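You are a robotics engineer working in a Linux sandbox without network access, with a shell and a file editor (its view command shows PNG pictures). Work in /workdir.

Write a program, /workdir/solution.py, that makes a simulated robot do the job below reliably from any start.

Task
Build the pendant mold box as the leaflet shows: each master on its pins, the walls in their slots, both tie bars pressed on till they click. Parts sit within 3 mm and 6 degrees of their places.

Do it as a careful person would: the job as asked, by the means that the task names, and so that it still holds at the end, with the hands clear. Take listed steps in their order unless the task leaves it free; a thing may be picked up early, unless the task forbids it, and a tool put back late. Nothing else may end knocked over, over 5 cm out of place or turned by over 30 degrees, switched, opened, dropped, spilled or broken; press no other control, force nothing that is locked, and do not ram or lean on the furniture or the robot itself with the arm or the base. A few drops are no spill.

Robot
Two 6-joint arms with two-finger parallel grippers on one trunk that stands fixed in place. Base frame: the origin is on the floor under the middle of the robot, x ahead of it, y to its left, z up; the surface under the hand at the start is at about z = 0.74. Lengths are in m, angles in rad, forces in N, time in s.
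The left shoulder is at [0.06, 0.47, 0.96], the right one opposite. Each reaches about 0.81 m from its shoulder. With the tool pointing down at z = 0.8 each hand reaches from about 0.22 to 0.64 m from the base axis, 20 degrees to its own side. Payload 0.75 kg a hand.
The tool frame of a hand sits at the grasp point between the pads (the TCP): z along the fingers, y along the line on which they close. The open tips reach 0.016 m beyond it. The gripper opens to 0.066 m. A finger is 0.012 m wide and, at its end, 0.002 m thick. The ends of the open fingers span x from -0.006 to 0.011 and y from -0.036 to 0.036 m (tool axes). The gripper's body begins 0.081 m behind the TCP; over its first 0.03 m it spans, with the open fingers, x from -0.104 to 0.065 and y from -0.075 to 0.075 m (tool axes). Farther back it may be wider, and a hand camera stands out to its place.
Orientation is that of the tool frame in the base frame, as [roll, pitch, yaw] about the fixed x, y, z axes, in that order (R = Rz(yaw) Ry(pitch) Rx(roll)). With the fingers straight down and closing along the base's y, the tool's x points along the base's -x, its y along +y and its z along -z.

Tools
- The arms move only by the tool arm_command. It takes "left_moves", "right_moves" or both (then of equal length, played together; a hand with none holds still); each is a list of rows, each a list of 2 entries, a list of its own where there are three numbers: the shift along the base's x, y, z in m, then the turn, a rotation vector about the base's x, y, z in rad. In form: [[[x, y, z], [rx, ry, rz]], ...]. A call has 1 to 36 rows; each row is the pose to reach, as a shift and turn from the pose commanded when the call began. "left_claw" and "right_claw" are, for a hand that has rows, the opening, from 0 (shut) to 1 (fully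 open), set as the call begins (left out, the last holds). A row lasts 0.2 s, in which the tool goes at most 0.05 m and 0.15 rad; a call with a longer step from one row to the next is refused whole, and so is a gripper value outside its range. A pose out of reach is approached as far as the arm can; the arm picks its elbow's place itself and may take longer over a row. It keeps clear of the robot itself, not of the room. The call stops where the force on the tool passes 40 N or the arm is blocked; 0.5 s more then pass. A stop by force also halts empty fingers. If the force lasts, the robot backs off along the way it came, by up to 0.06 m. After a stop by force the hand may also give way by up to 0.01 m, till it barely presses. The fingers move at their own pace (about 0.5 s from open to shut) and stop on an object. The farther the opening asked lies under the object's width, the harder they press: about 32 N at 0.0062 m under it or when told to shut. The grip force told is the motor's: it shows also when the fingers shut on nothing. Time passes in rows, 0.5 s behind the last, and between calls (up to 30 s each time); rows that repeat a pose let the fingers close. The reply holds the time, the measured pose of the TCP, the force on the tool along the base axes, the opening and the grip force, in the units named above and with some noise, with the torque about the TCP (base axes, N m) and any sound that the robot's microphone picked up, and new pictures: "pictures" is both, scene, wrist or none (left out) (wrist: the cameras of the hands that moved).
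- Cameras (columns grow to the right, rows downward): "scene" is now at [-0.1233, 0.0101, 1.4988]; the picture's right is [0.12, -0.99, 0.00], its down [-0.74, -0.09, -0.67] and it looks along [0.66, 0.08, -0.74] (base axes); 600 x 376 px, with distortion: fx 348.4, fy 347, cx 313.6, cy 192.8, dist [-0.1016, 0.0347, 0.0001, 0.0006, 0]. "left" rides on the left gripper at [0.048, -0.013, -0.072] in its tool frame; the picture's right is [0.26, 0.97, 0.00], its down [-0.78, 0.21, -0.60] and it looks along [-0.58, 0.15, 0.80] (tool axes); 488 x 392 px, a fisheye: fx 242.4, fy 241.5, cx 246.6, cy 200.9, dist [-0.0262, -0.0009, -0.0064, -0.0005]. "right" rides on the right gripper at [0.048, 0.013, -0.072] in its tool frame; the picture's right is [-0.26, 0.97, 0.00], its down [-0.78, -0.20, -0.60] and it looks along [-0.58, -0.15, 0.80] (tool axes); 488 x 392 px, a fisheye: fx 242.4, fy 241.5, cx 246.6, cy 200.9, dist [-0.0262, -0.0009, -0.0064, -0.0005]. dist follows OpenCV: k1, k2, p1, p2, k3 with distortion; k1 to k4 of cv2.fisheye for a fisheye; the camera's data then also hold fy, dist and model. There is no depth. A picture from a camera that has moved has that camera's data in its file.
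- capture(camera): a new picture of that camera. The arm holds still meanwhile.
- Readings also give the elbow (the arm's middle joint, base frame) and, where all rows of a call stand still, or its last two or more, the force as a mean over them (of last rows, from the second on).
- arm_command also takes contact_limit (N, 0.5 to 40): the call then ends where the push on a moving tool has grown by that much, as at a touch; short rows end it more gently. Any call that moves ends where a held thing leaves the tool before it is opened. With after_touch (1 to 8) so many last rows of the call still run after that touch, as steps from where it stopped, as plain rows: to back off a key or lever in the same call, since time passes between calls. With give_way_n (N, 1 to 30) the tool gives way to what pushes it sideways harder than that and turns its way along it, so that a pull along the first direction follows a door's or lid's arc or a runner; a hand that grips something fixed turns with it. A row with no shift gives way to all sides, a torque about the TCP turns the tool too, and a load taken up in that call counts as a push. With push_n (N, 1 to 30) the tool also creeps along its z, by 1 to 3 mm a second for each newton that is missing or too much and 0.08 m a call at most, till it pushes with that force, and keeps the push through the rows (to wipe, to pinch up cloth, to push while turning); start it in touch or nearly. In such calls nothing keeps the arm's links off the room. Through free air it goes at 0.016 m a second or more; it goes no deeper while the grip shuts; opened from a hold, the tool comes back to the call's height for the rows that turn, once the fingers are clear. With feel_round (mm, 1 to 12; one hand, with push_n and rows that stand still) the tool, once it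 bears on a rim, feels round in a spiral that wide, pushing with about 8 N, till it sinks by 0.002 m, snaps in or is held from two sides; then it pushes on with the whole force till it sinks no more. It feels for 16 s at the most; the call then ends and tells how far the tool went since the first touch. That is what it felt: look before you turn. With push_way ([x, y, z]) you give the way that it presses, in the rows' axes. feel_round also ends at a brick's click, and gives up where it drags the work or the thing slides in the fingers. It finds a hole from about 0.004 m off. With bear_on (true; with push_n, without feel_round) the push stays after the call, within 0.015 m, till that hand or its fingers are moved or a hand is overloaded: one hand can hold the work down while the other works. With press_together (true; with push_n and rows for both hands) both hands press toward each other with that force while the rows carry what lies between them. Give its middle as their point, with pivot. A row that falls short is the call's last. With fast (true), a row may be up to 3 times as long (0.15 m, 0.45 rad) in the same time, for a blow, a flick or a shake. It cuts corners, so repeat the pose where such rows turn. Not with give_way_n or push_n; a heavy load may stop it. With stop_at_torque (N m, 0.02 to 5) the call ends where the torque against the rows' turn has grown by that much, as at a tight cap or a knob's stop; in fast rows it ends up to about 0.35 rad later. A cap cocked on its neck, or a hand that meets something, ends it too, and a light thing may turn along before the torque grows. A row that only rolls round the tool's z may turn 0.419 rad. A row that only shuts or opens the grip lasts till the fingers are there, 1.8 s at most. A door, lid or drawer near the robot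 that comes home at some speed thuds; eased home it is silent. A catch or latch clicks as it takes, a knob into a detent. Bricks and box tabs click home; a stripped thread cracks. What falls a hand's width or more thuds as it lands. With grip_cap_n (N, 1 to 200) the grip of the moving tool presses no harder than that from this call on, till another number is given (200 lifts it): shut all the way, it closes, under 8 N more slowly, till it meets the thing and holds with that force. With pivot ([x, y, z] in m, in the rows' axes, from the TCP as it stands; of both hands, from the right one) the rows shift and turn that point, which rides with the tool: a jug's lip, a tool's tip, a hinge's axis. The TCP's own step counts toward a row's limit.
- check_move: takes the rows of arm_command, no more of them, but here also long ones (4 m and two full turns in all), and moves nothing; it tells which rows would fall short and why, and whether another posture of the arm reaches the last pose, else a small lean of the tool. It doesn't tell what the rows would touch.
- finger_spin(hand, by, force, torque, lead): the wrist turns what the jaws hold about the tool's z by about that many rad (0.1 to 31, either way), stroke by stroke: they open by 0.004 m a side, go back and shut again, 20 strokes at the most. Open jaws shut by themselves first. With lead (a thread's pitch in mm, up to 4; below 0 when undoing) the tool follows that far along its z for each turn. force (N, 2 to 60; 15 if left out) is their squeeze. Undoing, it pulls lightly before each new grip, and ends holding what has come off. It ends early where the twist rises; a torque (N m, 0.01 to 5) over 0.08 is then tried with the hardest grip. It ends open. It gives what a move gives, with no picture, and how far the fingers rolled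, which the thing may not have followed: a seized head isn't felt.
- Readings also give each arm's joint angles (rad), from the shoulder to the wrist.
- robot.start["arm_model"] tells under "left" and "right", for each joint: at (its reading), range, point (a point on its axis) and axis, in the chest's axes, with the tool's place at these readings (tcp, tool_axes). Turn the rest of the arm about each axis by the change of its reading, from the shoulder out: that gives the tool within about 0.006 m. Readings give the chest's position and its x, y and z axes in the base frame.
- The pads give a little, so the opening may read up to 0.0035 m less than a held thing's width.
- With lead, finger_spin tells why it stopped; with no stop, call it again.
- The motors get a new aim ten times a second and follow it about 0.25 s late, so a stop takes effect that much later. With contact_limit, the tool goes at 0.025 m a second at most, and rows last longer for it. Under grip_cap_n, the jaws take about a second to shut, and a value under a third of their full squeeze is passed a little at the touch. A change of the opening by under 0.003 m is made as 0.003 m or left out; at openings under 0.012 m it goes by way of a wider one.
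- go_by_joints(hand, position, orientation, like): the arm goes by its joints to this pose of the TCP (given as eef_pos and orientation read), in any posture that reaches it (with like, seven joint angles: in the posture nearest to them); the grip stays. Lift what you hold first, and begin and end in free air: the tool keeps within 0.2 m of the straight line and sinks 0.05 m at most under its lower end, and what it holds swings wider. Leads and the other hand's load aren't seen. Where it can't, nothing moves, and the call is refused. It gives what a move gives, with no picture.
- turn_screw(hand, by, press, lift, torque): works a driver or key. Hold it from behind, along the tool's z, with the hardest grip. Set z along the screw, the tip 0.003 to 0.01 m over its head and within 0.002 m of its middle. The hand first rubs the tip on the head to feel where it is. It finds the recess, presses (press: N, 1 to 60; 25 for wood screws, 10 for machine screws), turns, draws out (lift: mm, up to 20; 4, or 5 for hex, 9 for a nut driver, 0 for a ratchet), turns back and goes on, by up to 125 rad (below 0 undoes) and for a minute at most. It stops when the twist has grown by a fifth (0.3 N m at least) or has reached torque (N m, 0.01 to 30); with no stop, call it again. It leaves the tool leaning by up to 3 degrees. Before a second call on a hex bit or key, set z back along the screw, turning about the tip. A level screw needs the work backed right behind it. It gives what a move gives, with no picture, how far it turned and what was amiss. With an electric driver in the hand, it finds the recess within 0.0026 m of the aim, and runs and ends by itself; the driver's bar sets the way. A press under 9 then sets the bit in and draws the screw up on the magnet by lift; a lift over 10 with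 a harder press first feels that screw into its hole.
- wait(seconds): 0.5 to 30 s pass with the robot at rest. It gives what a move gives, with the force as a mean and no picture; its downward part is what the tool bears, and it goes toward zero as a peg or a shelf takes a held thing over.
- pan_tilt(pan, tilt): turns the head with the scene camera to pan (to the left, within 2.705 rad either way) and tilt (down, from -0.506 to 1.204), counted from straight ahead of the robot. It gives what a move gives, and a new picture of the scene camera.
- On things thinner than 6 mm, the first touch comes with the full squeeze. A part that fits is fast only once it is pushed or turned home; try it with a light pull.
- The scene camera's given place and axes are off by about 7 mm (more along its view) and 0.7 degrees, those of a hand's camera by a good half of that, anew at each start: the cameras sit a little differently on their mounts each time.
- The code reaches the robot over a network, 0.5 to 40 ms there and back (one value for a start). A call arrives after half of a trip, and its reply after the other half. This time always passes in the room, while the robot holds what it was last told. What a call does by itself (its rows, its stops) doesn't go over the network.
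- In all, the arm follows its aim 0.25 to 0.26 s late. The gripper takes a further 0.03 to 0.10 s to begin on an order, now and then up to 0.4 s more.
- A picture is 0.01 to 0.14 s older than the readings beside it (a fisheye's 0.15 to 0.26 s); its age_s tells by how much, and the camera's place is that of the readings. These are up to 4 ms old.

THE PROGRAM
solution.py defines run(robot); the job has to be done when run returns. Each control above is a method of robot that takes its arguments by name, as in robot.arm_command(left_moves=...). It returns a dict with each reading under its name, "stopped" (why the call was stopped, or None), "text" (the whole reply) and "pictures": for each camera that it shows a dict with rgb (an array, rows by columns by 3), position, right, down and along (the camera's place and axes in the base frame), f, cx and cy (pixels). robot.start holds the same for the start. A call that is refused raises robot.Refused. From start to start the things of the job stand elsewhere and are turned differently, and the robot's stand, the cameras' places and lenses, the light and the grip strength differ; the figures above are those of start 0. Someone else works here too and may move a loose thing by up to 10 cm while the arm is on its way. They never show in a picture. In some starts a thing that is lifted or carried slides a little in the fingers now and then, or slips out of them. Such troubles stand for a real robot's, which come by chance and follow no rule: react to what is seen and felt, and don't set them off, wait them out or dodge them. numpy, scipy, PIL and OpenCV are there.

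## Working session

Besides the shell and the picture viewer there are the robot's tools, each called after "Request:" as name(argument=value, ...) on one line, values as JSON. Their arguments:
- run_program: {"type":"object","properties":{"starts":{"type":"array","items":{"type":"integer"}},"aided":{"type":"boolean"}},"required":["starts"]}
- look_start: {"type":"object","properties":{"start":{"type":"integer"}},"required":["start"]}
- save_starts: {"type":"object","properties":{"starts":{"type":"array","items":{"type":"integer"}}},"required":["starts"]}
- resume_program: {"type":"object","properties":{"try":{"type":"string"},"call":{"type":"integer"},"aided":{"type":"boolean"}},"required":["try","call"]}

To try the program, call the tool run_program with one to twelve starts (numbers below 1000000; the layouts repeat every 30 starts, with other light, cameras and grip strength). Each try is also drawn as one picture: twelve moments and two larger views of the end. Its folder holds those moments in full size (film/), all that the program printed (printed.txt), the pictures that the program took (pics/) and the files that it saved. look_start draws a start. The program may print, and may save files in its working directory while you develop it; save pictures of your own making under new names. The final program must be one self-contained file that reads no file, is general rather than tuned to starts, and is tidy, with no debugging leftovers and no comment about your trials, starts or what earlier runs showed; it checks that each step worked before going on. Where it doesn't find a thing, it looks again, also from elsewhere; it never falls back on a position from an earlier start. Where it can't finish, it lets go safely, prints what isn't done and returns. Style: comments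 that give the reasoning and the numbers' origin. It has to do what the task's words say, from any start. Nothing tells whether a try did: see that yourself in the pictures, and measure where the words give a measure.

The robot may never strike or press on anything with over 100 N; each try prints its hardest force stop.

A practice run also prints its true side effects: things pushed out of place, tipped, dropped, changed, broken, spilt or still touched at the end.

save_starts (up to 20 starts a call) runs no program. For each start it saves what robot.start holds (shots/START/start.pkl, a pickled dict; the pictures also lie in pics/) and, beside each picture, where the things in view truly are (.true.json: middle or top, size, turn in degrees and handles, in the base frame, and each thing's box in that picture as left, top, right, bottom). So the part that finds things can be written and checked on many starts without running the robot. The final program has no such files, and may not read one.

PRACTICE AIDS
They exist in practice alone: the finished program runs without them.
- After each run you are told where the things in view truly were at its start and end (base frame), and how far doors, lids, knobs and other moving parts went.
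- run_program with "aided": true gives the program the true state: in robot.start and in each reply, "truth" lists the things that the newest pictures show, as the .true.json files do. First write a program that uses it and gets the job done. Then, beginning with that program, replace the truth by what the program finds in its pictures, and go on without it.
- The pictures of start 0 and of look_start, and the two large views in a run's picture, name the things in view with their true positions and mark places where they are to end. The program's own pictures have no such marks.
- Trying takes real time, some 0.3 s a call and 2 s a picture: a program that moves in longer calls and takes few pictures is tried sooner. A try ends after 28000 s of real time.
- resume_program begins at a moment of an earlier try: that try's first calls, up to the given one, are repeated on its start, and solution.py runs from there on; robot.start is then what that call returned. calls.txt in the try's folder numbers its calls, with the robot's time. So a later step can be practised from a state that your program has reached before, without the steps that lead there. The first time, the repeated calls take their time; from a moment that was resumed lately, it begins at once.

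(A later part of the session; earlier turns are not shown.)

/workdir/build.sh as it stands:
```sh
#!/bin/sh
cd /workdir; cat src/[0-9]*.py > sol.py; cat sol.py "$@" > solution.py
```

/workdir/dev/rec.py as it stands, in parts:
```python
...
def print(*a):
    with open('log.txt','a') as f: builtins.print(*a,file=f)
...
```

```bash
cd /workdir && cat src/4_map.py
```

```text
# ---------------------------------------------------------------- the map of the table

class Thing:
    """One thing of the job: loose on the table, or carried at its seat by the base, the rack or a hand.

    Its model is that of its kind, unless it has fallen on its side.
    """

    def __init__(self, model, slots):
        self.kind, self.model, self.slots = model, model, slots
        self.known, self.askew, self.carrier, self.seat = False, False, None, None
        self.spot = None  # where to look for it first, once it has gone missing


class View:
    """A picture, the eye that took it, and the things that it has confirmed."""

    def __init__(self, data, eye):
        self.picture, self.eye, self.seen = Picture(data), eye, set()


class Map:
    """One Kalman filter over the errors of both arms and the head and the pose of every thing.

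    Each sighting corrects the arm as well as the thing, so that right after a look the hand's pose
    and the poses of the things near it agree, whatever the motors read.
    """

    ARM_ERROR = np.array([15, 15, 15, 30, 30, 45]) * 1e-3  # joint readings: 2 to 6 degrees at the tool
    TABLE_BOX = (0.45, 0.03), (0.32, 0.46)  # centre and half size of all that the hands can reach

    def __init__(self, robot):
        self.robot = robot
        models = [LEAFLET, BASE, RACK, *MASTERS, BAR, BAR] + [model for model, _ in RACK_SEATS]
        self.things = [Thing(model, 18 + 6 * k + np.arange(6)) for k, model in enumerate(models)]
        self.leaflet, self.base, self.rack = self.things[:3]
        for wall_thing, (_, seat) in zip(self.things[-4:], RACK_SEATS):
            wall_thing.carrier, wall_thing.seat = self.rack, seat
        self.x = np.zeros(18 + 6 * len(models))
        self.P = np.zeros((len(self.x),) * 2)
        self.P[:18, :18] = np.diag(np.r_[self.ARM_ERROR, self.ARM_ERROR, 0.007, 0.007, 0.012, [0.7 * DEG] * 3] ** 2)
        self.left, self.right = (Arm(robot, name, self.x[k:k + 6], k + np.arange(6)) for name, k in zip(HANDS, (0, 6)))
        self.head = Head(self.x[12:18], 12 + np.arange(6))
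        for arm in (self.left, self.right):
            arm.calibrate(robot.start["pictures"][arm.name])

    def pose(self, thing):
        if thing.carrier is None:
            x, y, z, roll, pitch, yaw = self.x[thing.slots]
            return flat(x, y, z, yaw) @ turn(1, pitch) @ turn(0, roll)
        return (thing.carrier.tool() if isinstance(thing.carrier, Arm) else self.pose(thing.carrier)) @ thing.seat

    def put(self, eye, thing, T, mm, deg, askew=False):
        """Forgets what was known of a thing: by this eye's reckoning it now lies loose about here.

        Unless it is askew it rests flat on the table, which fixes its height, roll and pitch.
        """
        thing.known, thing.askew, thing.carrier = True, askew, None
        free = np.array([1, 1, askew, askew, askew, 1], bool)
        self.x[thing.slots] = np.where(free, np.r_[T[:3, 3], Rotation.from_matrix(T[:3, :3]).as_euler("xyz")],
                                       (0, 0, thing.model.rest, 0, 0, 0))
        self.P[thing.slots] = self.P[:, thing.slots] = 0
        self.P[thing.slots, thing.slots] = free / np.diag(spread(mm, deg))
        # It shares that eye's errors.
        H, share = self.expect(eye, thing)[1], np.eye(len(self.x))
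        share[np.ix_(thing.slots[free], eye.slots)] = -np.linalg.pinv(H[:, thing.slots[free]]) @ H[:, eye.slots]
        self.P = share @ self.P @ share.T

    def lose(self, thing):
        """Gives a thing up as missing; on the bare table a wall will lie on its side."""
        if thing is self.rack and not self.load(thing):
            return  # it can be found only by its walls, so it had better be kept where it was last seen
        if thing.carrier or not thing.askew:  # a find askew may have been a false one
            thing.spot = self.pose(thing)[:2, 3]
        thing.known, thing.carrier = False, None
        thing.model = FALLEN[thing.kind] if thing.kind in WALLS else thing.kind

    def loose(self):
        return [thing for thing in self.things if thing.carrier is None]

    def load(self, carrier):
        return [thing for thing in self.things if thing.carrier is carrier]

    def missing(self):
        return [thing for thing in self.loose() if not thing.known]

    def shape(self, thing):
        """Edges and solids of a thing with all that it carries; edges that the load covers are left out."""
        edges, solids = [thing.model.edges], [(solid, np.eye(4)) for solid in thing.model.solids]
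        for part in self.load(thing):
            edges[0] = edges[0][part.model.solids[0].distance(apply(inv(part.seat), edges[0].point)) > 2.5 * MM]
            edges.append(part.model.edges.moved(part.seat))
            solids.append((part.model.solids[0], part.seat))
        return join(edges), solids

    def solids(self, *without):
        """All that stands on the table, as (solid, pose) pairs."""
        result = []
        for thing in self.loose():
            if thing.known:
                result += [(solid, self.pose(part)) for part in [thing] + self.load(thing) if part not in without
                           for solid in part.model.solids]
        return result

    def screens(self, eye, thing):
        """What may hide a thing from an eye, in the camera's frame."""
        result = self.solids(thing, *self.load(thing)) + [PLATFORM]
        for arm in (self.left, self.right):
            result += fingers(arm.tool(), arm.gap + 3 * MM * bool(arm.held))  # a grip reads too narrow
            if arm.held not in (None, thing):
                result.append((arm.held.model.solids[0], self.pose(arm.held)))
        back = inv(eye.camera())
        return [(solid, back @ T) for solid, T in result]

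    def expect(self, eye, thing):
        """A thing's pose in the camera's frame, and how that depends on the state."""
        T = inv(eye.camera()) @ self.pose(thing)
        H = np.zeros((6, len(self.x)))
        for k in {*eye.slots, *(thing.carrier or thing).slots}:
            self.x[k] += 1e-5
            H[:, k] = to_vector(inv(eye.camera() @ T) @ self.pose(thing)) * 1e5
            self.x[k] -= 1e-5
        return T, H

    def observe(self, view, thing, start=None):
        """Fits a thing where it is expected and learns from it. Gives None if too little of it is in view."""
        edges, solids = self.shape(thing)
        T, H = self.expect(view.eye, thing)
        screens = self.screens(view.eye, thing)
        if len(visible_edges(view.picture, T, edges, solids, screens)) < np.clip(0.2 * len(edges), 30, 200):
            return None
        for tries in (1, 2, 3):
            cover = H @ self.P @ H.T + model_error(view.picture, T, thing.model)
            fit = locate(view.picture, T, cover, edges, solids, screens, start)
            moved, prior = to_vector(inv(T) @ fit.T), np.linalg.inv(cover)
            surprising = moved @ prior @ moved > 25  # one in 3000 by chance
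            if fit.share < (0.5 if thing in (self.base, self.rack) else 0.62) + 0.14 * tries * surprising:
                return False
            if not surprising:
                break
            # A good fit in an odd place: the thing has been nudged, or the arm reads worse than usual.
            self.P[thing.slots, thing.slots] += np.array([norm(moved[:2]), norm(moved[:2]), 0, 0, 0, moved[5]]) ** 2
            self.P[view.eye.slots, view.eye.slots] += (2e-3 * 3 ** tries) ** 2
            start = fit.T
        else:
            return False
        gain = self.P @ H.T @ prior
        self.x += gain @ moved
        self.P -= gain @ (cover - np.linalg.inv(fit.info + prior)) @ gain.T
        view.seen.add(thing)
        return True

    def observe_held(self, view):
        """Fits the part in the hand that took the picture.

        It is as it was, or has swung about the line on which the pads close, or has slid between
        them; each bolder account has to fit clearly better.
        """
        arm, part = view.eye, view.eye.held
        down = -arm.tool()[2]
        pads = shift(PAD_X, 0, TIP - 5 * MM) @ turn(1, np.arctan2(down[0], down[2])) @ turn(0, np.pi / 2)  # y is down
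        screens, still, swinging = self.screens(arm, part), np.eye(4), spread(0.3, [0.3, 0.3, 6])
        if part.model in WALLS:  # seen edge-on, and deep enough in the fingers to slide far
            bolder = [(still, swinging, 0.1, None)] + [
                (flat(0, slide, 0, swing), spread([2.5, 3, 0.5], [1, 1, 4]), 0.16, part.model.hue)
                for slide, swing in grid([6 * MM, 17 * MM], span(14 * DEG, 14 * DEG))]
        else:
            bolder = [(still, swinging, 0.15, None), (still, spread([3, 3, 0.5], [2, 4, 8]), 0.25, None)]
        merit, best = 0.42, None
        for moved, leeway, penalty, hue in [(still, arm.leeway, 0, None)] + bolder:
            if merit < 0.95 - penalty:
                seat = moved @ inv(pads) @ part.seat
                fit = locate(view.picture, inv(arm.mount) @ pads, np.linalg.inv(leeway),
                             close_up(part.model).moved(seat), [(part.model.solids[0], seat)], screens, hue=hue)
                if (fit.share + fit.plain) / 2 - penalty > merit:
                    merit, best = (fit.share + fit.plain) / 2 - penalty, arm.mount @ fit.T @ seat
        if best is not None:
            part.seat, arm.leeway = best, spread(0.15, 0.15)
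            view.seen.add(part)

    def sits(self, view, part):
        """Whether the picture agrees with a part being in its seat; on top of pins or pegs it would be 7 mm off."""
        T, screens, (edges, solids) = self.expect(view.eye, part)[0], self.screens(view.eye, part), self.shape(part)
        if len(visible_edges(view.picture, T, edges, solids, screens)) < 25:
            return True
        fit = locate(view.picture, T, np.linalg.inv(spread(1.0, [1, 1, 2])), edges, solids, screens)
        top = contour(part.model.outline, part.model.height).point
        return fit.share > 0.5 and norm(apply(inv(T) @ fit.T, top) - top).max() < 4.5 * MM

    def candidates(self, view, thing):
        """Good fits of a thing's model anywhere flat on the table, each as merit, fit and thing."""
        model, picture, (centre, half) = thing.model, view.picture, self.TABLE_BOX
        edges, solids = self.shape(thing)
        screens, level = self.screens(view.eye, thing), top_edges(model, edges)
        # The base's outline looks the same both ways round; the drawn lines decide in the fit.
        ways = (0, np.pi) if thing is self.base else (0,)
        yaws = model.yaws(5 * MM, len(ways))
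        if thing is self.leaflet:
            yaws, centre, half = span(30 * DEG, 1.5 * DEG) - np.pi / 2, (0.65, 0), (0.17, 0.35)  # behind, facing us
        loose = 8 if view.eye is self.head else 3
        # Only its holes tell how a flower or a disc is turned, and they are too fine for the first search.
        cover = np.linalg.inv(spread([25 if thing is self.leaflet else loose, loose, 8],
                                     [1.5, 1.5, 40 if model in MASTERS else 2]))
        small, table = model.hue is not None, inv(view.eye.camera()) @ shift(*centre, model.rest)
        # Every wall of the rack has to show: three of them would also fit half a turn round and one slot on.
        coloured = [(model, np.eye(4))] * small + [(w.model, w.seat) for w in self.load(thing) if thing is self.rack]
        likely = sorted(likely_poses(picture, [table], level, yaws, half, 2 * MM), key=lambda entry: -entry[0])
        # The head's picture is too coarse to part the two edges of a wall's top, so fewer of the rack's agree.
        least = 0.84 if small else 0.58 if thing is self.rack and view.eye is self.head else 0.68
        for score, T in ((score, T @ turn(2, way)) for score, T in likely[:12] for way in ways):
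            shown = len(visible_edges(picture, T, level, [], screens)) / len(level)
            if shown < (0.7 if small else 0.5) or small and norm(T[:3, 3]) > 0.46:  # farther off, masters look alike
                continue
            fit = locate(picture, T, cover, edges, solids, screens)
            if fit.share > least and all(hue_fits(picture, fit.T @ seat, part, screens) for part, seat in coloured):
                yield fit.share + 0.1 * shown + (0 if small else score), fit, thing

    def find(self, view, things):
        """Looks for things flat on the table; where two models fit the same spot, the better one takes it."""
        fits = [entry for thing in things for entry in self.candidates(view, thing)]
        for _, fit, thing in sorted(fits, key=lambda entry: -entry[0]):
            T = view.eye.camera() @ fit.T
            if thing not in view.seen and not self.taken(thing, T):
                self.put(view.eye, thing, T, 10, 3)
                thing.known = bool(self.observe(view, thing, fit.T))

    def free_seats(self, kind):
        """The empty places for a kind of part on the base and in the rack, as (carrier, seat) pairs."""
        seats = [(self.base, place) for model, place in PLACES if model is kind]
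        seats += [(self.rack, slot) for _, slot in RACK_SEATS if kind in WALLS]
        return [(carrier, seat) for carrier, seat in seats
                if all(norm((seat - other.seat)[:3, 3]) > 0.01 for other in self.load(carrier))]

    def strays(self, view, part, model):
        """Good fits of a model near where a part went missing, at any height and slant.

        Each is given as merit, pose, model, and by how many mm it may be off.
        """
        camera, solids, others = view.eye.camera(), [(model.solids[0], np.eye(4))], self.solids(part)
        back, screens, level = inv(camera), self.screens(view.eye, part), top_edges(model, model.edges)
        alike = [(other.model.solids[0], self.pose(other)) for other in self.things
                 if other.model.hue == model.hue and (other.known or other.carrier)]
        misleading = alike + fingers(view.eye.tool(), view.eye.gap)
        picture = view.picture.without([(solid, back @ T) for solid, T in misleading])
        pixel, likely = 3 * MM if model in FALLEN.values() else 2 * MM, []
        for slope in slopes((30 if model in WALLS else 45) * DEG):
            plane = back @ shift(*part.spot, TABLE + 0.03) @ slope
            if plane[:3, 2] @ unit(plane[:3, 3]) < -0.45:  # not seen too much from the side
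                planes = [plane @ shift(z=z) for z in span(0.03 + 0.06 * norm(slope[:2, 2]), 0.012)]
                likely += likely_poses(picture, planes, level, model.yaws(2.5 * pixel), [model.radius + 0.1] * 2, pixel)

        def shown(T):
            """How much of its top would show; nothing if it would be off colour, afloat, or sunk into something."""
            X = apply(camera @ T, model.edges.point[::4])
            if not hue_fits(picture, T, model, screens[-12:]) or X[:, 2].min() < TABLE - 0.01:
                return 0
            gap = min(X[:, 2].min() - TABLE, *(solid.distance(apply(inv(S), X)).min() for solid, S in others))
            return -0.015 < gap < 0.009 and len(visible_edges(picture, T, level, solids, screens)) / len(level)

        def strength(T):
            edges = visible_edges(picture, T, model.edges, solids, screens)
            return search_edges(picture, T, edges, np.zeros((1, 4)))[0]

        likely = [T for _, T in sorted(likely, key=lambda entry: -entry[0])[:1500] if shown(T) > 0.6]
        guesses = [(T, spread([3, 3, 6], [8, 8, 40 if model in MASTERS else 2]), 0)
                   for T in sorted(likely, key=strength)[-15:]]
        if model in WALLS:  # it may well have dropped into a slot
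            guesses += [(back @ self.pose(carrier) @ seat, spread([5, 0.7, 0.7], 0.7), 0.1)
                        for carrier, seat in self.free_seats(model) if carrier in view.seen]
        for T, leeway, bonus in guesses:
            fit = locate(picture, T, np.linalg.inv(leeway), model.edges, solids, screens)
            if fit.share + bonus > 0.77 and shown(fit.T) > 0.6:
                yield fit.share + bonus + 0.1 * shown(fit.T), camera @ fit.T, model, 2 if bonus else 15

    def find_stray(self, view, part):
        """Looks for a dropped part that may have come to lie on other things, or on its side."""
        models = [model for model in (part.kind, FALLEN.get(part.kind)) if model]
        fits = [entry for model in models for entry in self.strays(view, part, model)]
        if fits:
            _, T, part.model, mm = max(fits, key=lambda entry: entry[0])
            self.put(view.eye, part, T, mm, 0.7 * mm, askew=True)
            if not self.observe(view, part):
                self.lose(part)

    def taken(self, thing, T):
        """Whether something else is known to stand where a thing would be at this pose."""
        resting = flat(*T[:2, 3], thing.model.rest, yaw_of(T))  # a first fit is the least sure of its height
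        core = apply(resting, contour(0.6 * thing.model.outline, 1 * MM, step=4 * MM).point)
        return any(solid.distance(apply(inv(S), core)).min() < 0 for solid, S in self.solids(thing, *self.load(thing)))

    def capture(self, eye):
        data = self.robot.capture(camera=eye.name)["pictures"][eye.name]
        if eye is self.head:
            eye.pose = Picture(data).pose
        else:
            # The readings' error changes with the posture, by about 0.4 degrees a joint over one radian.
            self.P[eye.slots, eye.slots] += 7e-3 ** 2 * min(eye.travel, 2) + 1.5e-3 ** 2
            eye.travel = 0
            if eye.gap > 0.98 * OPENING and len(eye.glances) < 5:
                eye.calibrate(data)
        return View(data, eye)

    def look(self, eye, near=0.33):
        """Takes a picture and brings the map up to date for all that lies near enough to be judged."""
        view = self.capture(eye)
        if eye.held:
            self.observe_held(view)
        for thing in self.loose():
            if thing.known and norm(self.pose(thing)[:3, 3] - eye.camera()[:3, 3]) < near and thing is not self.leaflet:
                if self.observe(view, thing) is False:
                    self.lose(thing)  # someone has moved it
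        self.find(view, [thing for thing in self.missing() if thing.model.hue is None])
        # The parts are too small for the head, and the outlines drawn on a base not yet found would pass for them.
        if eye is not self.head and self.base.known:
            self.find(view, [thing for thing in self.missing() if thing.model.hue is not None])
        return view
```

```bash
cd /workdir && ./build.sh && cmp sol.py solution.py && python3 -m py_compile solution.py && wc solution.py && grep -n -E "open\(|pickle|imwrite|np\.save|np\.load|print\(" solution.py; md5sum solution.py
```

```text
  2184  15176 114297 solution.py
2184:        print("Not done: %s. The last trouble: %s." % ("; ".join(job.left_to_do()), trouble))
0dcbf557cb31f300e0253f04b0623567  solution.py
```

Request:
run_program(starts=[400,401,402,403,404,405,406,407,408,409,410,411])

```text
start 400: the program ran to its end; ended at 879 s after 474 calls; force stops 0; side effects: none; picture: runs/033_start400/film.png
truly, at the start (base frame, m): mold box base middle [0.469, -0.059, 0.776], turned 33.0 degrees; heart master middle [0.196, -0.318, 0.746], turned -75.0 degrees; flower master middle [0.292, 0.05, 0.745], turned 164.0 degrees; teardrop master middle [0.239, -0.121, 0.746], turned -145.0 degrees; disc master middle [0.23, 0.009, 0.746], turned 162.0 degrees; long mold wall middle [0.244, 0.202, 0.77], turned -108.0 degrees; short mold wall middle [0.291, 0.186, 0.77], turned -108.0 degrees; long mold wall middle [0.339, 0.171, 0.77], turned -108.0 degrees; short mold wall middle [0.386, 0.155, 0.77], turned -108.0 degrees; tie bar middle [0.344, -0.267, 0.747], turned -118.0 degrees; tie bar middle [0.504, -0.253, 0.747], turned -41.0 degrees; wall rack middle [0.315, 0.178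, 0.749], turned -108.0 degrees
truly, at the end (base frame, m): mold box base middle [0.492, 0.025, 0.776], turned 31.0 degrees; heart master middle [0.452, 0.027, 0.762], turned 31.0 degrees; flower master middle [0.508, 0.062, 0.762], turned -148.0 degrees; teardrop master middle [0.476, -0.013, 0.762], turned 31.0 degrees; disc master middle [0.533, 0.022, 0.762], turned 31.0 degrees; long mold wall middle [0.464, 0.071, 0.778], turned 31.0 degrees; short mold wall middle [0.428, -0.014, 0.778], turned 121.0 degrees; long mold wall middle [0.521, -0.022, 0.778], turned -149.0 degrees; short mold wall middle [0.556, 0.063, 0.778], turned 122.0 degrees; tie bar middle [0.425, -0.016, 0.808], turned -149.0 degrees; tie bar middle [0.559, 0.065, 0.808], turned 31.0 degrees; wall rack middle [0.313, 0.179, 0.749], turned -108.0 degrees

start 401: the program ran to its end; ended at 813 s after 431 calls; force stops 0; side effects: none; picture: runs/033_start401/film.png
truly, at the start (base frame, m): mold box base middle [0.41, 0.018, 0.776], turned 92.0 degrees; heart master middle [0.275, -0.194, 0.746], turned -176.0 degrees; flower master middle [0.269, -0.068, 0.746], turned 177.0 degrees; teardrop master middle [0.532, -0.191, 0.746], turned 58.0 degrees; disc master middle [0.534, -0.079, 0.746], turned 124.0 degrees; long mold wall middle [0.284, 0.181, 0.77], turned -68.0 degrees; short mold wall middle [0.33, 0.2, 0.77], turned -68.0 degrees; long mold wall middle [0.376, 0.218, 0.77], turned -68.0 degrees; short mold wall middle [0.423, 0.237, 0.77], turned -68.0 degrees; tie bar middle [0.329, -0.31, 0.747], turned -88.0 degrees; tie bar middle [0.443, -0.172, 0.747], turned -4.0 degrees; wall rack middle [0.353, 0.209, 0.749], turned -68.0 degrees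; pendant mold box leaflet middle [0.729, 0.001, 0.873], turned -88.0 degrees
truly, at the end (base frame, m): mold box base middle [0.412, 0.027, 0.776], turned 86.0 degrees; heart master middle [0.386, -0.004, 0.762], turned 86.0 degrees; flower master middle [0.39, 0.062, 0.762], turned 86.0 degrees; teardrop master middle [0.433, -0.007, 0.762], turned 86.0 degrees; disc master middle [0.438, 0.058, 0.762], turned 86.0 degrees; long mold wall middle [0.467, 0.023, 0.778], turned 86.0 degrees; short mold wall middle [0.417, 0.102, 0.778], turned 176.0 degrees; long mold wall middle [0.357, 0.031, 0.778], turned 86.0 degrees; short mold wall middle [0.406, -0.047, 0.778], turned 176.0 degrees; tie bar middle [0.417, 0.105, 0.808], turned 86.0 degrees; tie bar middle [0.406, -0.051, 0.808], turned 86.0 degrees; wall rack middle [0.35, 0.208, 0.749], turned -68.0 degrees

start 402: the program ran to its end; ended at 765 s after 408 calls; force stops 0; side effects: none; picture: runs/033_start402/film.png
truly, at the start (base frame, m): mold box base middle [0.423, 0.103, 0.776], turned -111.0 degrees; heart master middle [0.422, -0.236, 0.746], turned -112.0 degrees; flower master middle [0.503, -0.201, 0.746], turned -35.0 degrees; teardrop master middle [0.344, -0.102, 0.746], turned 96.0 degrees; disc master middle [0.421, -0.156, 0.746], turned -102.0 degrees; long mold wall middle [0.302, 0.336, 0.77], turned -98.0 degrees; short mold wall middle [0.351, 0.329, 0.77], turned -98.0 degrees; long mold wall middle [0.401, 0.322, 0.77], turned -98.0 degrees; short mold wall middle [0.45, 0.315, 0.77], turned -98.0 degrees; tie bar middle [0.572, -0.13, 0.747], turned -76.0 degrees; tie bar middle [0.461, -0.061, 0.747], turned 89.0 degrees; wall rack middle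 [0.376, 0.325, 0.749], turned -98.0 degrees; pendant mold box leaflet middle [0.679, 0.161, 0.873], turned -94.0 degrees
truly, at the end (base frame, m): mold box base middle [0.423, 0.103, 0.776], turned -111.0 degrees; heart master middle [0.456, 0.125, 0.762], turned -111.0 degrees; flower master middle [0.433, 0.064, 0.762], turned -112.0 degrees; teardrop master middle [0.413, 0.142, 0.762], turned -111.0 degrees; disc master middle [0.389, 0.081, 0.762], turned 68.0 degrees; long mold wall middle [0.372, 0.122, 0.778], turned -111.0 degrees; short mold wall middle [0.45, 0.173, 0.778], turned 159.0 degrees; long mold wall middle [0.474, 0.082, 0.778], turned 69.0 degrees; short mold wall middle [0.396, 0.033, 0.778], turned 159.0 degrees; tie bar middle [0.451, 0.175, 0.808], turned 69.0 degrees; tie bar middle [0.394, 0.03, 0.808], turned 69.0 degrees; wall rack middle [0.375, 0.326, 0.749], turned -98.0 degrees

start 403: the program ran to its end; ended at 1066 s after 555 calls; force stops 0; side effects: none; picture: runs/033_start403/film.png
truly, at the start (base frame, m): mold box base middle [0.528, 0.101, 0.776], turned 67.0 degrees; heart master middle [0.294, 0.016, 0.746], turned 103.0 degrees; flower master middle [0.583, -0.146, 0.745], turned 141.0 degrees; teardrop master middle [0.306, -0.089, 0.746], turned 23.0 degrees; disc master middle [0.366, 0.025, 0.746], turned 103.0 degrees; long mold wall middle [0.303, 0.322, 0.77], turned -96.0 degrees; short mold wall middle [0.353, 0.317, 0.77], turned -96.0 degrees; long mold wall middle [0.403, 0.312, 0.77], turned -96.0 degrees; short mold wall middle [0.452, 0.306, 0.77], turned -96.0 degrees; tie bar middle [0.578, -0.074, 0.747], turned 101.0 degrees; tie bar middle [0.374, -0.208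, 0.747], turned 104.0 degrees; wall rack middle [0.378, 0.314, 0.749], turned -96.0 degrees
truly, at the end (base frame, m): mold box base middle [0.482, 0.121, 0.776], turned 86.0 degrees; heart master middle [0.457, 0.09, 0.762], turned 86.0 degrees; flower master middle [0.461, 0.156, 0.762], turned 85.0 degrees; teardrop master middle [0.503, 0.086, 0.762], turned 85.0 degrees; disc master middle [0.509, 0.152, 0.762], turned 86.0 degrees; long mold wall middle [0.428, 0.125, 0.778], turned 86.0 degrees; short mold wall middle [0.488, 0.196, 0.778], turned 175.0 degrees; long mold wall middle [0.537, 0.117, 0.778], turned 86.0 degrees; short mold wall middle [0.477, 0.046, 0.778], turned -4.0 degrees; tie bar middle [0.476, 0.043, 0.808], turned 86.0 degrees; tie bar middle [0.488, 0.199, 0.808], turned -95.0 degrees; wall rack middle [0.374, 0.315, 0.749], turned -96.0 degrees

start 404: the program ran to its end; ended at 654 s after 367 calls; force stops 0; side effects: none; picture: runs/033_start404/film.png
truly, at the start (base frame, m): mold box base middle [0.515, 0.111, 0.776], turned 105.0 degrees; heart master middle [0.354, 0.229, 0.746], turned -93.0 degrees; flower master middle [0.256, 0.186, 0.745], turned -164.0 degrees; teardrop master middle [0.345, 0.075, 0.746], turned -15.0 degrees; disc master middle [0.249, 0.057, 0.746], turned -162.0 degrees; long mold wall middle [0.267, 0.31, 0.77], turned -68.0 degrees; short mold wall middle [0.314, 0.329, 0.77], turned -68.0 degrees; long mold wall middle [0.36, 0.348, 0.77], turned -68.0 degrees; short mold wall middle [0.406, 0.367, 0.77], turned -68.0 degrees; tie bar middle [0.399, -0.117, 0.747], turned -1.0 degrees; tie bar middle [0.569, -0.1, 0.747], turned 179.0 degrees; wall rack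 middle [0.337, 0.339, 0.749], turned -68.0 degrees
truly, at the end (base frame, m): mold box base middle [0.493, 0.138, 0.776], turned 98.0 degrees; heart master middle [0.475, 0.102, 0.762], turned 98.0 degrees; flower master middle [0.465, 0.168, 0.762], turned 98.0 degrees; teardrop master middle [0.521, 0.109, 0.762], turned 97.0 degrees; disc master middle [0.512, 0.174, 0.762], turned 97.0 degrees; long mold wall middle [0.439, 0.13, 0.778], turned 98.0 degrees; short mold wall middle [0.482, 0.212, 0.778], turned -172.0 degrees; long mold wall middle [0.548, 0.146, 0.778], turned 98.0 degrees; short mold wall middle [0.504, 0.064, 0.778], turned -172.0 degrees; tie bar middle [0.504, 0.061, 0.808], turned 98.0 degrees; tie bar middle [0.482, 0.216, 0.808], turned -82.0 degrees; wall rack middle [0.335, 0.338, 0.749], turned -68.0 degrees

start 405: the program ran to its end; ended at 796 s after 432 calls; force stops 0; side effects: none; picture: runs/033_start405/film.png
truly, at the start (base frame, m): mold box base middle [0.511, 0.092, 0.776], turned -67.0 degrees; heart master middle [0.256, -0.024, 0.746], turned -147.0 degrees; flower master middle [0.378, -0.239, 0.746], turned 122.0 degrees; teardrop master middle [0.291, -0.086, 0.746], turned 8.0 degrees; disc master middle [0.354, -0.009, 0.746], turned 79.0 degrees; long mold wall middle [0.353, 0.307, 0.77], turned -81.0 degrees; short mold wall middle [0.402, 0.314, 0.77], turned -81.0 degrees; long mold wall middle [0.452, 0.322, 0.77], turned -81.0 degrees; short mold wall middle [0.501, 0.33, 0.77], turned -81.0 degrees; tie bar middle [0.408, -0.123, 0.747], turned -5.0 degrees; tie bar middle [0.518, -0.143, 0.747], turned -119.0 degrees; wall rack middle [0.427, 0.318, 0.749], turned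 -81.0 degrees
truly, at the end (base frame, m): mold box base middle [0.487, 0.132, 0.776], turned -81.0 degrees; heart master middle [0.504, 0.168, 0.762], turned -81.0 degrees; flower master middle [0.516, 0.103, 0.762], turned 100.0 degrees; teardrop master middle [0.458, 0.161, 0.762], turned -81.0 degrees; disc master middle [0.468, 0.096, 0.762], turned 99.0 degrees; long mold wall middle [0.541, 0.141, 0.778], turned 99.0 degrees; short mold wall middle [0.499, 0.058, 0.778], turned -171.0 degrees; long mold wall middle [0.433, 0.123, 0.778], turned -81.0 degrees; short mold wall middle [0.474, 0.206, 0.778], turned 10.0 degrees; tie bar middle [0.474, 0.209, 0.808], turned -81.0 degrees; tie bar middle [0.499, 0.055, 0.808], turned -81.0 degrees; wall rack middle [0.426, 0.318, 0.749], turned -81.0 degrees

start 406: the program ran to its end; ended at 662 s after 368 calls; force stops 0; side effects: none; picture: runs/033_start406/film.png
truly, at the start (base frame, m): mold box base middle [0.347, 0.072, 0.776], turned 179.0 degrees; heart master middle [0.197, 0.178, 0.746], turned 90.0 degrees; flower master middle [0.383, -0.166, 0.746], turned 161.0 degrees; teardrop master middle [0.232, -0.053, 0.746], turned -110.0 degrees; disc master middle [0.246, -0.167, 0.746], turned 56.0 degrees; long mold wall middle [0.309, 0.238, 0.77], turned -87.0 degrees; short mold wall middle [0.359, 0.241, 0.77], turned -87.0 degrees; long mold wall middle [0.409, 0.243, 0.77], turned -87.0 degrees; short mold wall middle [0.459, 0.246, 0.77], turned -87.0 degrees; tie bar middle [0.493, -0.195, 0.747], turned -149.0 degrees; tie bar middle [0.506, 0.09, 0.747], turned -150.0 degrees; wall rack middle [0.384, 0.242, 0.749], turned -87.0 degrees; pendant mold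 box leaflet middle [0.71, 0.041, 0.873], turned -85.0 degrees
truly, at the end (base frame, m): mold box base middle [0.347, 0.072, 0.776], turned 180.0 degrees; heart master middle [0.38, 0.048, 0.762], turned 180.0 degrees; flower master middle [0.314, 0.048, 0.762], turned 180.0 degrees; teardrop master middle [0.38, 0.095, 0.762], turned 180.0 degrees; disc master middle [0.314, 0.096, 0.762], turned 0.0 degrees; long mold wall middle [0.348, 0.127, 0.778], turned 0.0 degrees; short mold wall middle [0.422, 0.072, 0.778], turned -90.0 degrees; long mold wall middle [0.347, 0.017, 0.778], turned 180.0 degrees; short mold wall middle [0.272, 0.072, 0.778], turned 90.0 degrees; tie bar middle [0.269, 0.073, 0.808], turned 180.0 degrees; tie bar middle [0.425, 0.071, 0.808], turned 0.0 degrees; wall rack middle [0.377, 0.242, 0.749], turned -87.0 degrees

start 407: the program ran to its end; ended at 750 s after 409 calls; force stops 0; side effects: none; picture: runs/033_start407/film.png
truly, at the start (base frame, m): mold box base middle [0.507, 0.021, 0.776], turned -143.0 degrees; heart master middle [0.368, -0.234, 0.746], turned -94.0 degrees; flower master middle [0.569, -0.143, 0.746], turned -85.0 degrees; teardrop master middle [0.64, -0.172, 0.746], turned -44.0 degrees; disc master middle [0.31, -0.217, 0.746], turned 149.0 degrees; long mold wall middle [0.305, 0.204, 0.77], turned -74.0 degrees; short mold wall middle [0.353, 0.218, 0.77], turned -74.0 degrees; long mold wall middle [0.401, 0.231, 0.77], turned -74.0 degrees; short mold wall middle [0.449, 0.245, 0.77], turned -74.0 degrees; tie bar middle [0.266, 0.05, 0.747], turned 148.0 degrees; tie bar middle [0.595, -0.276, 0.747], turned 93.0 degrees; wall rack middle [0.377, 0.224, 0.749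], turned -74.0 degrees
truly, at the end (base frame, m): mold box base middle [0.465, 0.063, 0.776], turned -169.0 degrees; heart master middle [0.503, 0.047, 0.762], turned -169.0 degrees; flower master middle [0.438, 0.033, 0.762], turned 11.0 degrees; teardrop master middle [0.494, 0.092, 0.762], turned -169.0 degrees; disc master middle [0.429, 0.081, 0.762], turned 11.0 degrees; long mold wall middle [0.455, 0.117, 0.778], turned -169.0 degrees; short mold wall middle [0.392, 0.049, 0.778], turned -79.0 degrees; long mold wall middle [0.476, 0.009, 0.778], turned -169.0 degrees; short mold wall middle [0.539, 0.077, 0.778], turned 101.0 degrees; tie bar middle [0.389, 0.048, 0.808], turned -169.0 degrees; tie bar middle [0.542, 0.078, 0.808], turned -169.0 degrees; wall rack middle [0.375, 0.224, 0.749], turned -74.0 degrees

start 408: the program ran to its end; ended at 837 s after 453 calls; force stops 0; side effects: none; picture: runs/033_start408/film.png
truly, at the start (base frame, m): mold box base middle [0.469, -0.032, 0.776], turned 90.0 degrees; heart master middle [0.356, -0.312, 0.746], turned -70.0 degrees; flower master middle [0.458, -0.275, 0.746], turned -159.0 degrees; teardrop master middle [0.271, -0.164, 0.746], turned 54.0 degrees; disc master middle [0.311, -0.098, 0.746], turned 77.0 degrees; long mold wall middle [0.289, 0.174, 0.77], turned -103.0 degrees; short mold wall middle [0.337, 0.163, 0.77], turned -103.0 degrees; long mold wall middle [0.386, 0.151, 0.77], turned -103.0 degrees; short mold wall middle [0.434, 0.139, 0.77], turned -103.0 degrees; tie bar middle [0.483, -0.205, 0.747], turned 101.0 degrees; tie bar middle [0.221, -0.281, 0.747], turned 143.0 degrees; wall rack middle [0.362, 0.157, 0.749], turned -103.0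 degrees; pendant mold box leaflet middle [0.738, 0.001, 0.873], turned -104.0 degrees
truly, at the end (base frame, m): mold box base middle [0.399, -0.048, 0.776], turned 51.0 degrees; heart master middle [0.361, -0.059, 0.762], turned 52.0 degrees; flower master middle [0.401, -0.007, 0.762], turned 52.0 degrees; teardrop master middle [0.396, -0.088, 0.762], turned 51.0 degrees; disc master middle [0.439, -0.037, 0.762], turned -129.0 degrees; long mold wall middle [0.442, -0.082, 0.778], turned -129.0 degrees; short mold wall middle [0.352, -0.106, 0.778], turned 141.0 degrees; long mold wall middle [0.356, -0.014, 0.778], turned 51.0 degrees; short mold wall middle [0.446, 0.01, 0.778], turned 142.0 degrees; tie bar middle [0.35, -0.109, 0.808], turned -129.0 degrees; tie bar middle [0.448, 0.013, 0.808], turned -129.0 degrees; wall rack middle [0.357, 0.158, 0.749], turned -103.0 degrees

start 409: the program ran to its end; ended at 773 s after 403 calls; force stops 0; side effects: none; picture: runs/033_start409/film.png
truly, at the start (base frame, m): mold box base middle [0.482, -0.061, 0.776], turned 130.0 degrees; heart master middle [0.313, -0.11, 0.746], turned 0.0 degrees; flower master middle [0.262, -0.312, 0.745], turned -154.0 degrees; teardrop master middle [0.483, -0.33, 0.746], turned -17.0 degrees; disc master middle [0.262, -0.017, 0.746], turned -6.0 degrees; long mold wall middle [0.276, 0.156, 0.77], turned -85.0 degrees; short mold wall middle [0.326, 0.16, 0.77], turned -85.0 degrees; long mold wall middle [0.376, 0.164, 0.77], turned -85.0 degrees; short mold wall middle [0.426, 0.168, 0.77], turned -85.0 degrees; tie bar middle [0.337, -0.338, 0.747], turned -174.0 degrees; tie bar middle [0.587, -0.332, 0.747], turned 8.0 degrees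; wall rack middle [0.351, 0.162, 0.749], turned -85.0 degrees
truly, at the end (base frame, m): mold box base middle [0.369, -0.018, 0.776], turned 179.0 degrees; heart master middle [0.401, -0.042, 0.762], turned 179.0 degrees; flower master middle [0.336, -0.041, 0.762], turned 179.0 degrees; teardrop master middle [0.402, 0.005, 0.762], turned 179.0 degrees; disc master middle [0.336, 0.007, 0.762], turned -1.0 degrees; long mold wall middle [0.368, -0.073, 0.778], turned -1.0 degrees; short mold wall middle [0.294, -0.017, 0.778], turned -91.0 degrees; long mold wall middle [0.37, 0.037, 0.778], turned 179.0 degrees; short mold wall middle [0.444, -0.02, 0.778], turned 89.0 degrees; tie bar middle [0.447, -0.02, 0.808], turned -1.0 degrees; tie bar middle [0.291, -0.017, 0.808], turned -1.0 degrees; wall rack middle [0.347, 0.163, 0.749], turned -85.0 degrees

start 410: the program ran to its end; ended at 775 s after 428 calls; force stops 0; side effects: none; picture: runs/033_start410/film.png
truly, at the start (base frame, m): mold box base middle [0.517, 0.037, 0.776], turned 142.0 degrees; heart master middle [0.293, -0.215, 0.746], turned -10.0 degrees; flower master middle [0.31, 0.031, 0.746], turned -179.0 degrees; teardrop master middle [0.289, -0.278, 0.746], turned -9.0 degrees; disc master middle [0.356, 0.086, 0.746], turned -98.0 degrees; long mold wall middle [0.284, 0.279, 0.77], turned -112.0 degrees; short mold wall middle [0.331, 0.26, 0.77], turned -112.0 degrees; long mold wall middle [0.377, 0.242, 0.77], turned -112.0 degrees; short mold wall middle [0.423, 0.223, 0.77], turned -112.0 degrees; tie bar middle [0.397, -0.187, 0.747], turned 4.0 degrees; tie bar middle [0.538, -0.238, 0.747], turned -17.0 degrees; wall rack middle [0.354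, 0.251, 0.749], turned -112.0 degrees
truly, at the end (base frame, m): mold box base middle [0.424, 0.066, 0.776], turned 178.0 degrees; heart master middle [0.457, 0.042, 0.762], turned 178.0 degrees; flower master middle [0.39, 0.043, 0.762], turned 178.0 degrees; teardrop master middle [0.459, 0.087, 0.762], turned 178.0 degrees; disc master middle [0.393, 0.091, 0.762], turned 178.0 degrees; long mold wall middle [0.427, 0.121, 0.778], turned 178.0 degrees; short mold wall middle [0.499, 0.063, 0.778], turned 88.0 degrees; long mold wall middle [0.423, 0.011, 0.778], turned 178.0 degrees; short mold wall middle [0.35, 0.068, 0.778], turned -92.0 degrees; tie bar middle [0.502, 0.063, 0.808], turned -2.0 degrees; tie bar middle [0.347, 0.069, 0.808], turned -2.0 degrees; wall rack middle [0.349, 0.254, 0.749], turned -112.0 degrees

start 411: the program ran to its end; ended at 702 s after 391 calls; force stops 0; side effects: none; picture: runs/033_start411/film.png
truly, at the start (base frame, m): mold box base middle [0.424, 0.131, 0.776], turned 175.0 degrees; heart master middle [0.336, -0.078, 0.746], turned 133.0 degrees; flower master middle [0.246, -0.108, 0.746], turned 27.0 degrees; teardrop master middle [0.271, 0.084, 0.746], turned -5.0 degrees; disc master middle [0.504, -0.158, 0.746], turned 130.0 degrees; long mold wall middle [0.382, 0.332, 0.77], turned -86.0 degrees; short mold wall middle [0.431, 0.336, 0.77], turned -86.0 degrees; long mold wall middle [0.481, 0.339, 0.77], turned -86.0 degrees; short mold wall middle [0.531, 0.343, 0.77], turned -86.0 degrees; tie bar middle [0.431, -0.196, 0.747], turned -16.0 degrees; tie bar middle [0.316, -0.226, 0.747], turned -77.0 degrees; wall rack middle [0.456, 0.337, 0.749], turned -86.0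 degrees
truly, at the end (base frame, m): mold box base middle [0.424, 0.131, 0.776], turned 175.0 degrees; heart master middle [0.455, 0.105, 0.762], turned 175.0 degrees; flower master middle [0.39, 0.11, 0.762], turned -5.0 degrees; teardrop master middle [0.459, 0.152, 0.762], turned 175.0 degrees; disc master middle [0.394, 0.158, 0.762], turned 175.0 degrees; long mold wall middle [0.43, 0.186, 0.778], turned -5.0 degrees; short mold wall middle [0.5, 0.124, 0.778], turned -95.0 degrees; long mold wall middle [0.42, 0.076, 0.778], turned 175.0 degrees; short mold wall middle [0.35, 0.137, 0.778], turned -95.0 degrees; tie bar middle [0.502, 0.124, 0.808], turned 175.0 degrees; tie bar middle [0.347, 0.138, 0.808], turned 175.0 degrees; wall rack middle [0.454, 0.338, 0.749], turned -86.0 degrees
```

```bash
cd /workdir && ls runs/033_start400 && head -5 runs/033_start400/calls.txt && for d in runs/033_*; do echo $d printed=$(wc -c < $d/printed.txt) waits=$(grep -c " wait" $d/calls.txt) $(grep " wait" $d/calls.txt | awk '{print $1"@"$2}' | tr '\n' ' '); done
cat > /tmp/meas.py <<'E'
import numpy as np
# base(x,y,turn); heart, flower, teardrop, disc, long, short, long, short, bar, bar  (x,y,z,turn)
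R={
400:[(.492,.025,31),(.452,.027,.762,31),(.508,.062,.762,-148),(.476,-.013,.762,31),(.533,.022,.762,31),(.464,.071,.778,31),(.428,-.014,.778,121),(.521,-.022,.778,-149),(.556,.063,.778,122),(.425,-.016,.808,-149),(.559,.065,.808,31)],
401:[(.412,.027,86),(.386,-.004,.762,86),(.39,.062,.762,86),(.433,-.007,.762,86),(.438,.058,.762,86),(.467,.023,.778,86),(.417,.102,.778,176),(.357,.031,.778,86),(.406,-.047,.778,176),(.417,.105,.808,86),(.406,-.051,.808,86)],
402:[(.423,.103,-111),(.456,.125,.762,-111),(.433,.064,.762,-112),(.413,.142,.762,-111),(.389,.081,.762,68),(.372,.122,.778,-111),(.45,.173,.778,159),(.474,.082,.778,69),(.396,.033,.778,159),(.451,.175,.808,69),(.394,.03,.808,69)],
403:[(.482,.121,86),(.457,.09,.762,86),(.461,.156,.762,85),(.503,.086,.762,85),(.509,.152,.762,86),(.428,.125,.778,86),(.488,.196,.778,175),(.537,.117,.778,86),(.477,.046,.778,-4),(.476,.043,.808,86),(.488,.199,.808,-95)],
404:[(.493,.138,98),(.475,.102,.762,98),(.465,.168,.762,98),(.521,.109,.762,97),(.512,.174,.762,97),(.439,.13,.778,98),(.482,.212,.778,-172),(.548,.146,.778,98),(.504,.064,.778,-172),(.504,.061,.808,98),(.482,.216,.808,-82)],
405:[(.487,.132,-81),(.504,.168,.762,-81),(.516,.103,.762,100),(.458,.161,.762,-81),(.468,.096,.762,99),(.541,.141,.778,99),(.499,.058,.778,-171),(.433,.123,.778,-81),(.474,.206,.778,10),(.474,.209,.808,-81),(.499,.055,.808,-81)],
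406:[(.347,.072,180),(.38,.048,.762,180),(.314,.048,.762,180),(.38,.095,.762,180),(.314,.096,.762,0),(.348,.127,.778,0),(.422,.072,.778,-90),(.347,.017,.778,180),(.272,.072,.778,90),(.269,.073,.808,180),(.425,.071,.808,0)],
407:[(.465,.063,-169),(.503,.047,.762,-169),(.438,.033,.762,11),(.494,.092,.762,-169),(.429,.081,.762,11),(.455,.117,.778,-169),(.392,.049,.778,-79),(.476,.009,.778,-169),(.539,.077,.778,101),(.389,.048,.808,-169),(.542,.078,.808,-169)],
408:[(.399,-.048,51),(.361,-.059,.762,52),(.401,-.007,.762,52),(.396,-.088,.762,51),(.439,-.037,.762,-129),(.442,-.082,.778,-129),(.352,-.106,.778,141),(.356,-.014,.778,51),(.446,.01,.778,142),(.35,-.109,.808,-129),(.448,.013,.808,-129)],
409:[(.369,-.018,179),(.401,-.042,.762,179),(.336,-.041,.762,179),(.402,.005,.762,179),(.336,.007,.762,-1),(.368,-.073,.778,-1),(.294,-.017,.778,-91),(.37,.037,.778,179),(.444,-.02,.778,89),(.447,-.02,.808,-1),(.291,-.017,.808,-1)],
410:[(.424,.066,178),(.457,.042,.762,178),(.39,.043,.762,178),(.459,.087,.762,178),(.393,.091,.762,178),(.427,.121,.778,178),(.499,.063,.778,88),(.423,.011,.778,178),(.35,.068,.778,-92),(.502,.063,.808,-2),(.347,.069,.808,-2)],
411:[(.424,.131,175),(.455,.105,.762,175),(.39,.11,.762,-5),(.459,.152,.762,175),(.394,.158,.762,175),(.43,.186,.778,-5),(.5,.124,.778,-95),(.42,.076,.778,175),(.35,.137,.778,-95),(.502,.124,.808,175),(.347,.138,.808,175)]}
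P=[[(-33,23)],[(33,24)],[(-33,-23)],[(33,-24)],[(0,55),(0,-55)],[(75,0),(-75,0)],[(0,55),(0,-55)],[(75,0),(-75,0)],[(78,0),(-78,0)],[(78,0),(-78,0)]]
Y=[(0,360),(0,180),(0,360),(0,180),(0,180),(90,180),(0,180),(90,180),(0,180),(0,180)]
for s,r in R.items():
    bx,by,bt=r[0];c,sn=np.cos(np.radians(bt)),np.sin(np.radians(bt));d=[];a=[]
    for (x,y,z,t),pp,(y0,per) in zip(r[1:],P,Y):
        u=np.array([c*(x-bx)+sn*(y-by),-sn*(x-bx)+c*(y-by)])*1e3
        d.append(min(np.hypot(*(u-p)) for p in pp)); a.append(abs((t-bt-y0+per/2)%per-per/2))
    print(s,'worst mm %.1f'%max(d),'worst deg',max(a),'z',sorted({p[2] for p in r[1:]}))
E
python3 /tmp/meas.py
```

```text
calls.txt
film
film.png
pics
printed.txt
solution.py
1 3.7 s arm_command
2 7.6 s arm_command
3 8.7 s pan_tilt
4 8.8 s capture
5 23.6 s arm_command
runs/033_start400 printed=0 waits=0
runs/033_start401 printed=0 waits=2 50@134.0 62@163.4
runs/033_start402 printed=0 waits=0
runs/033_start403 printed=0 waits=5 300@574.4 326@632.8 332@654.2 344@683.2 465@917.6
runs/033_start404 printed=0 waits=0
runs/033_start405 printed=0 waits=0
runs/033_start406 printed=0 waits=0
runs/033_start407 printed=0 waits=0
runs/033_start408 printed=0 waits=1 100@216.9
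runs/033_start409 printed=0 waits=2 18@72.4 359@701.7
runs/033_start410 printed=0 waits=0
runs/033_start411 printed=0 waits=0
400 worst mm 1.4 worst deg 1.0 z [0.762, 0.778, 0.808]
401 worst mm 1.1 worst deg 0.0 z [0.762, 0.778, 0.808]
402 worst mm 1.3 worst deg 1.0 z [0.762, 0.778, 0.808]
403 worst mm 0.9 worst deg 1.0 z [0.762, 0.778, 0.808]
404 worst mm 0.8 worst deg 1.0 z [0.762, 0.778, 0.808]
405 worst mm 1.3 worst deg 1.0 z [0.762, 0.778, 0.808]
406 worst mm 1.0 worst deg 0.0 z [0.762, 0.778, 0.808]
407 worst mm 1.2 worst deg 0.0 z [0.762, 0.778, 0.808]
408 worst mm 0.7 worst deg 1.0 z [0.762, 0.778, 0.808]
409 worst mm 0.7 worst deg 0.0 z [0.762, 0.778, 0.808]
410 worst mm 1.5 worst deg 0.0 z [0.762, 0.778, 0.808]
411 worst mm 1.4 worst deg 0.0 z [0.762, 0.778, 0.808]
```

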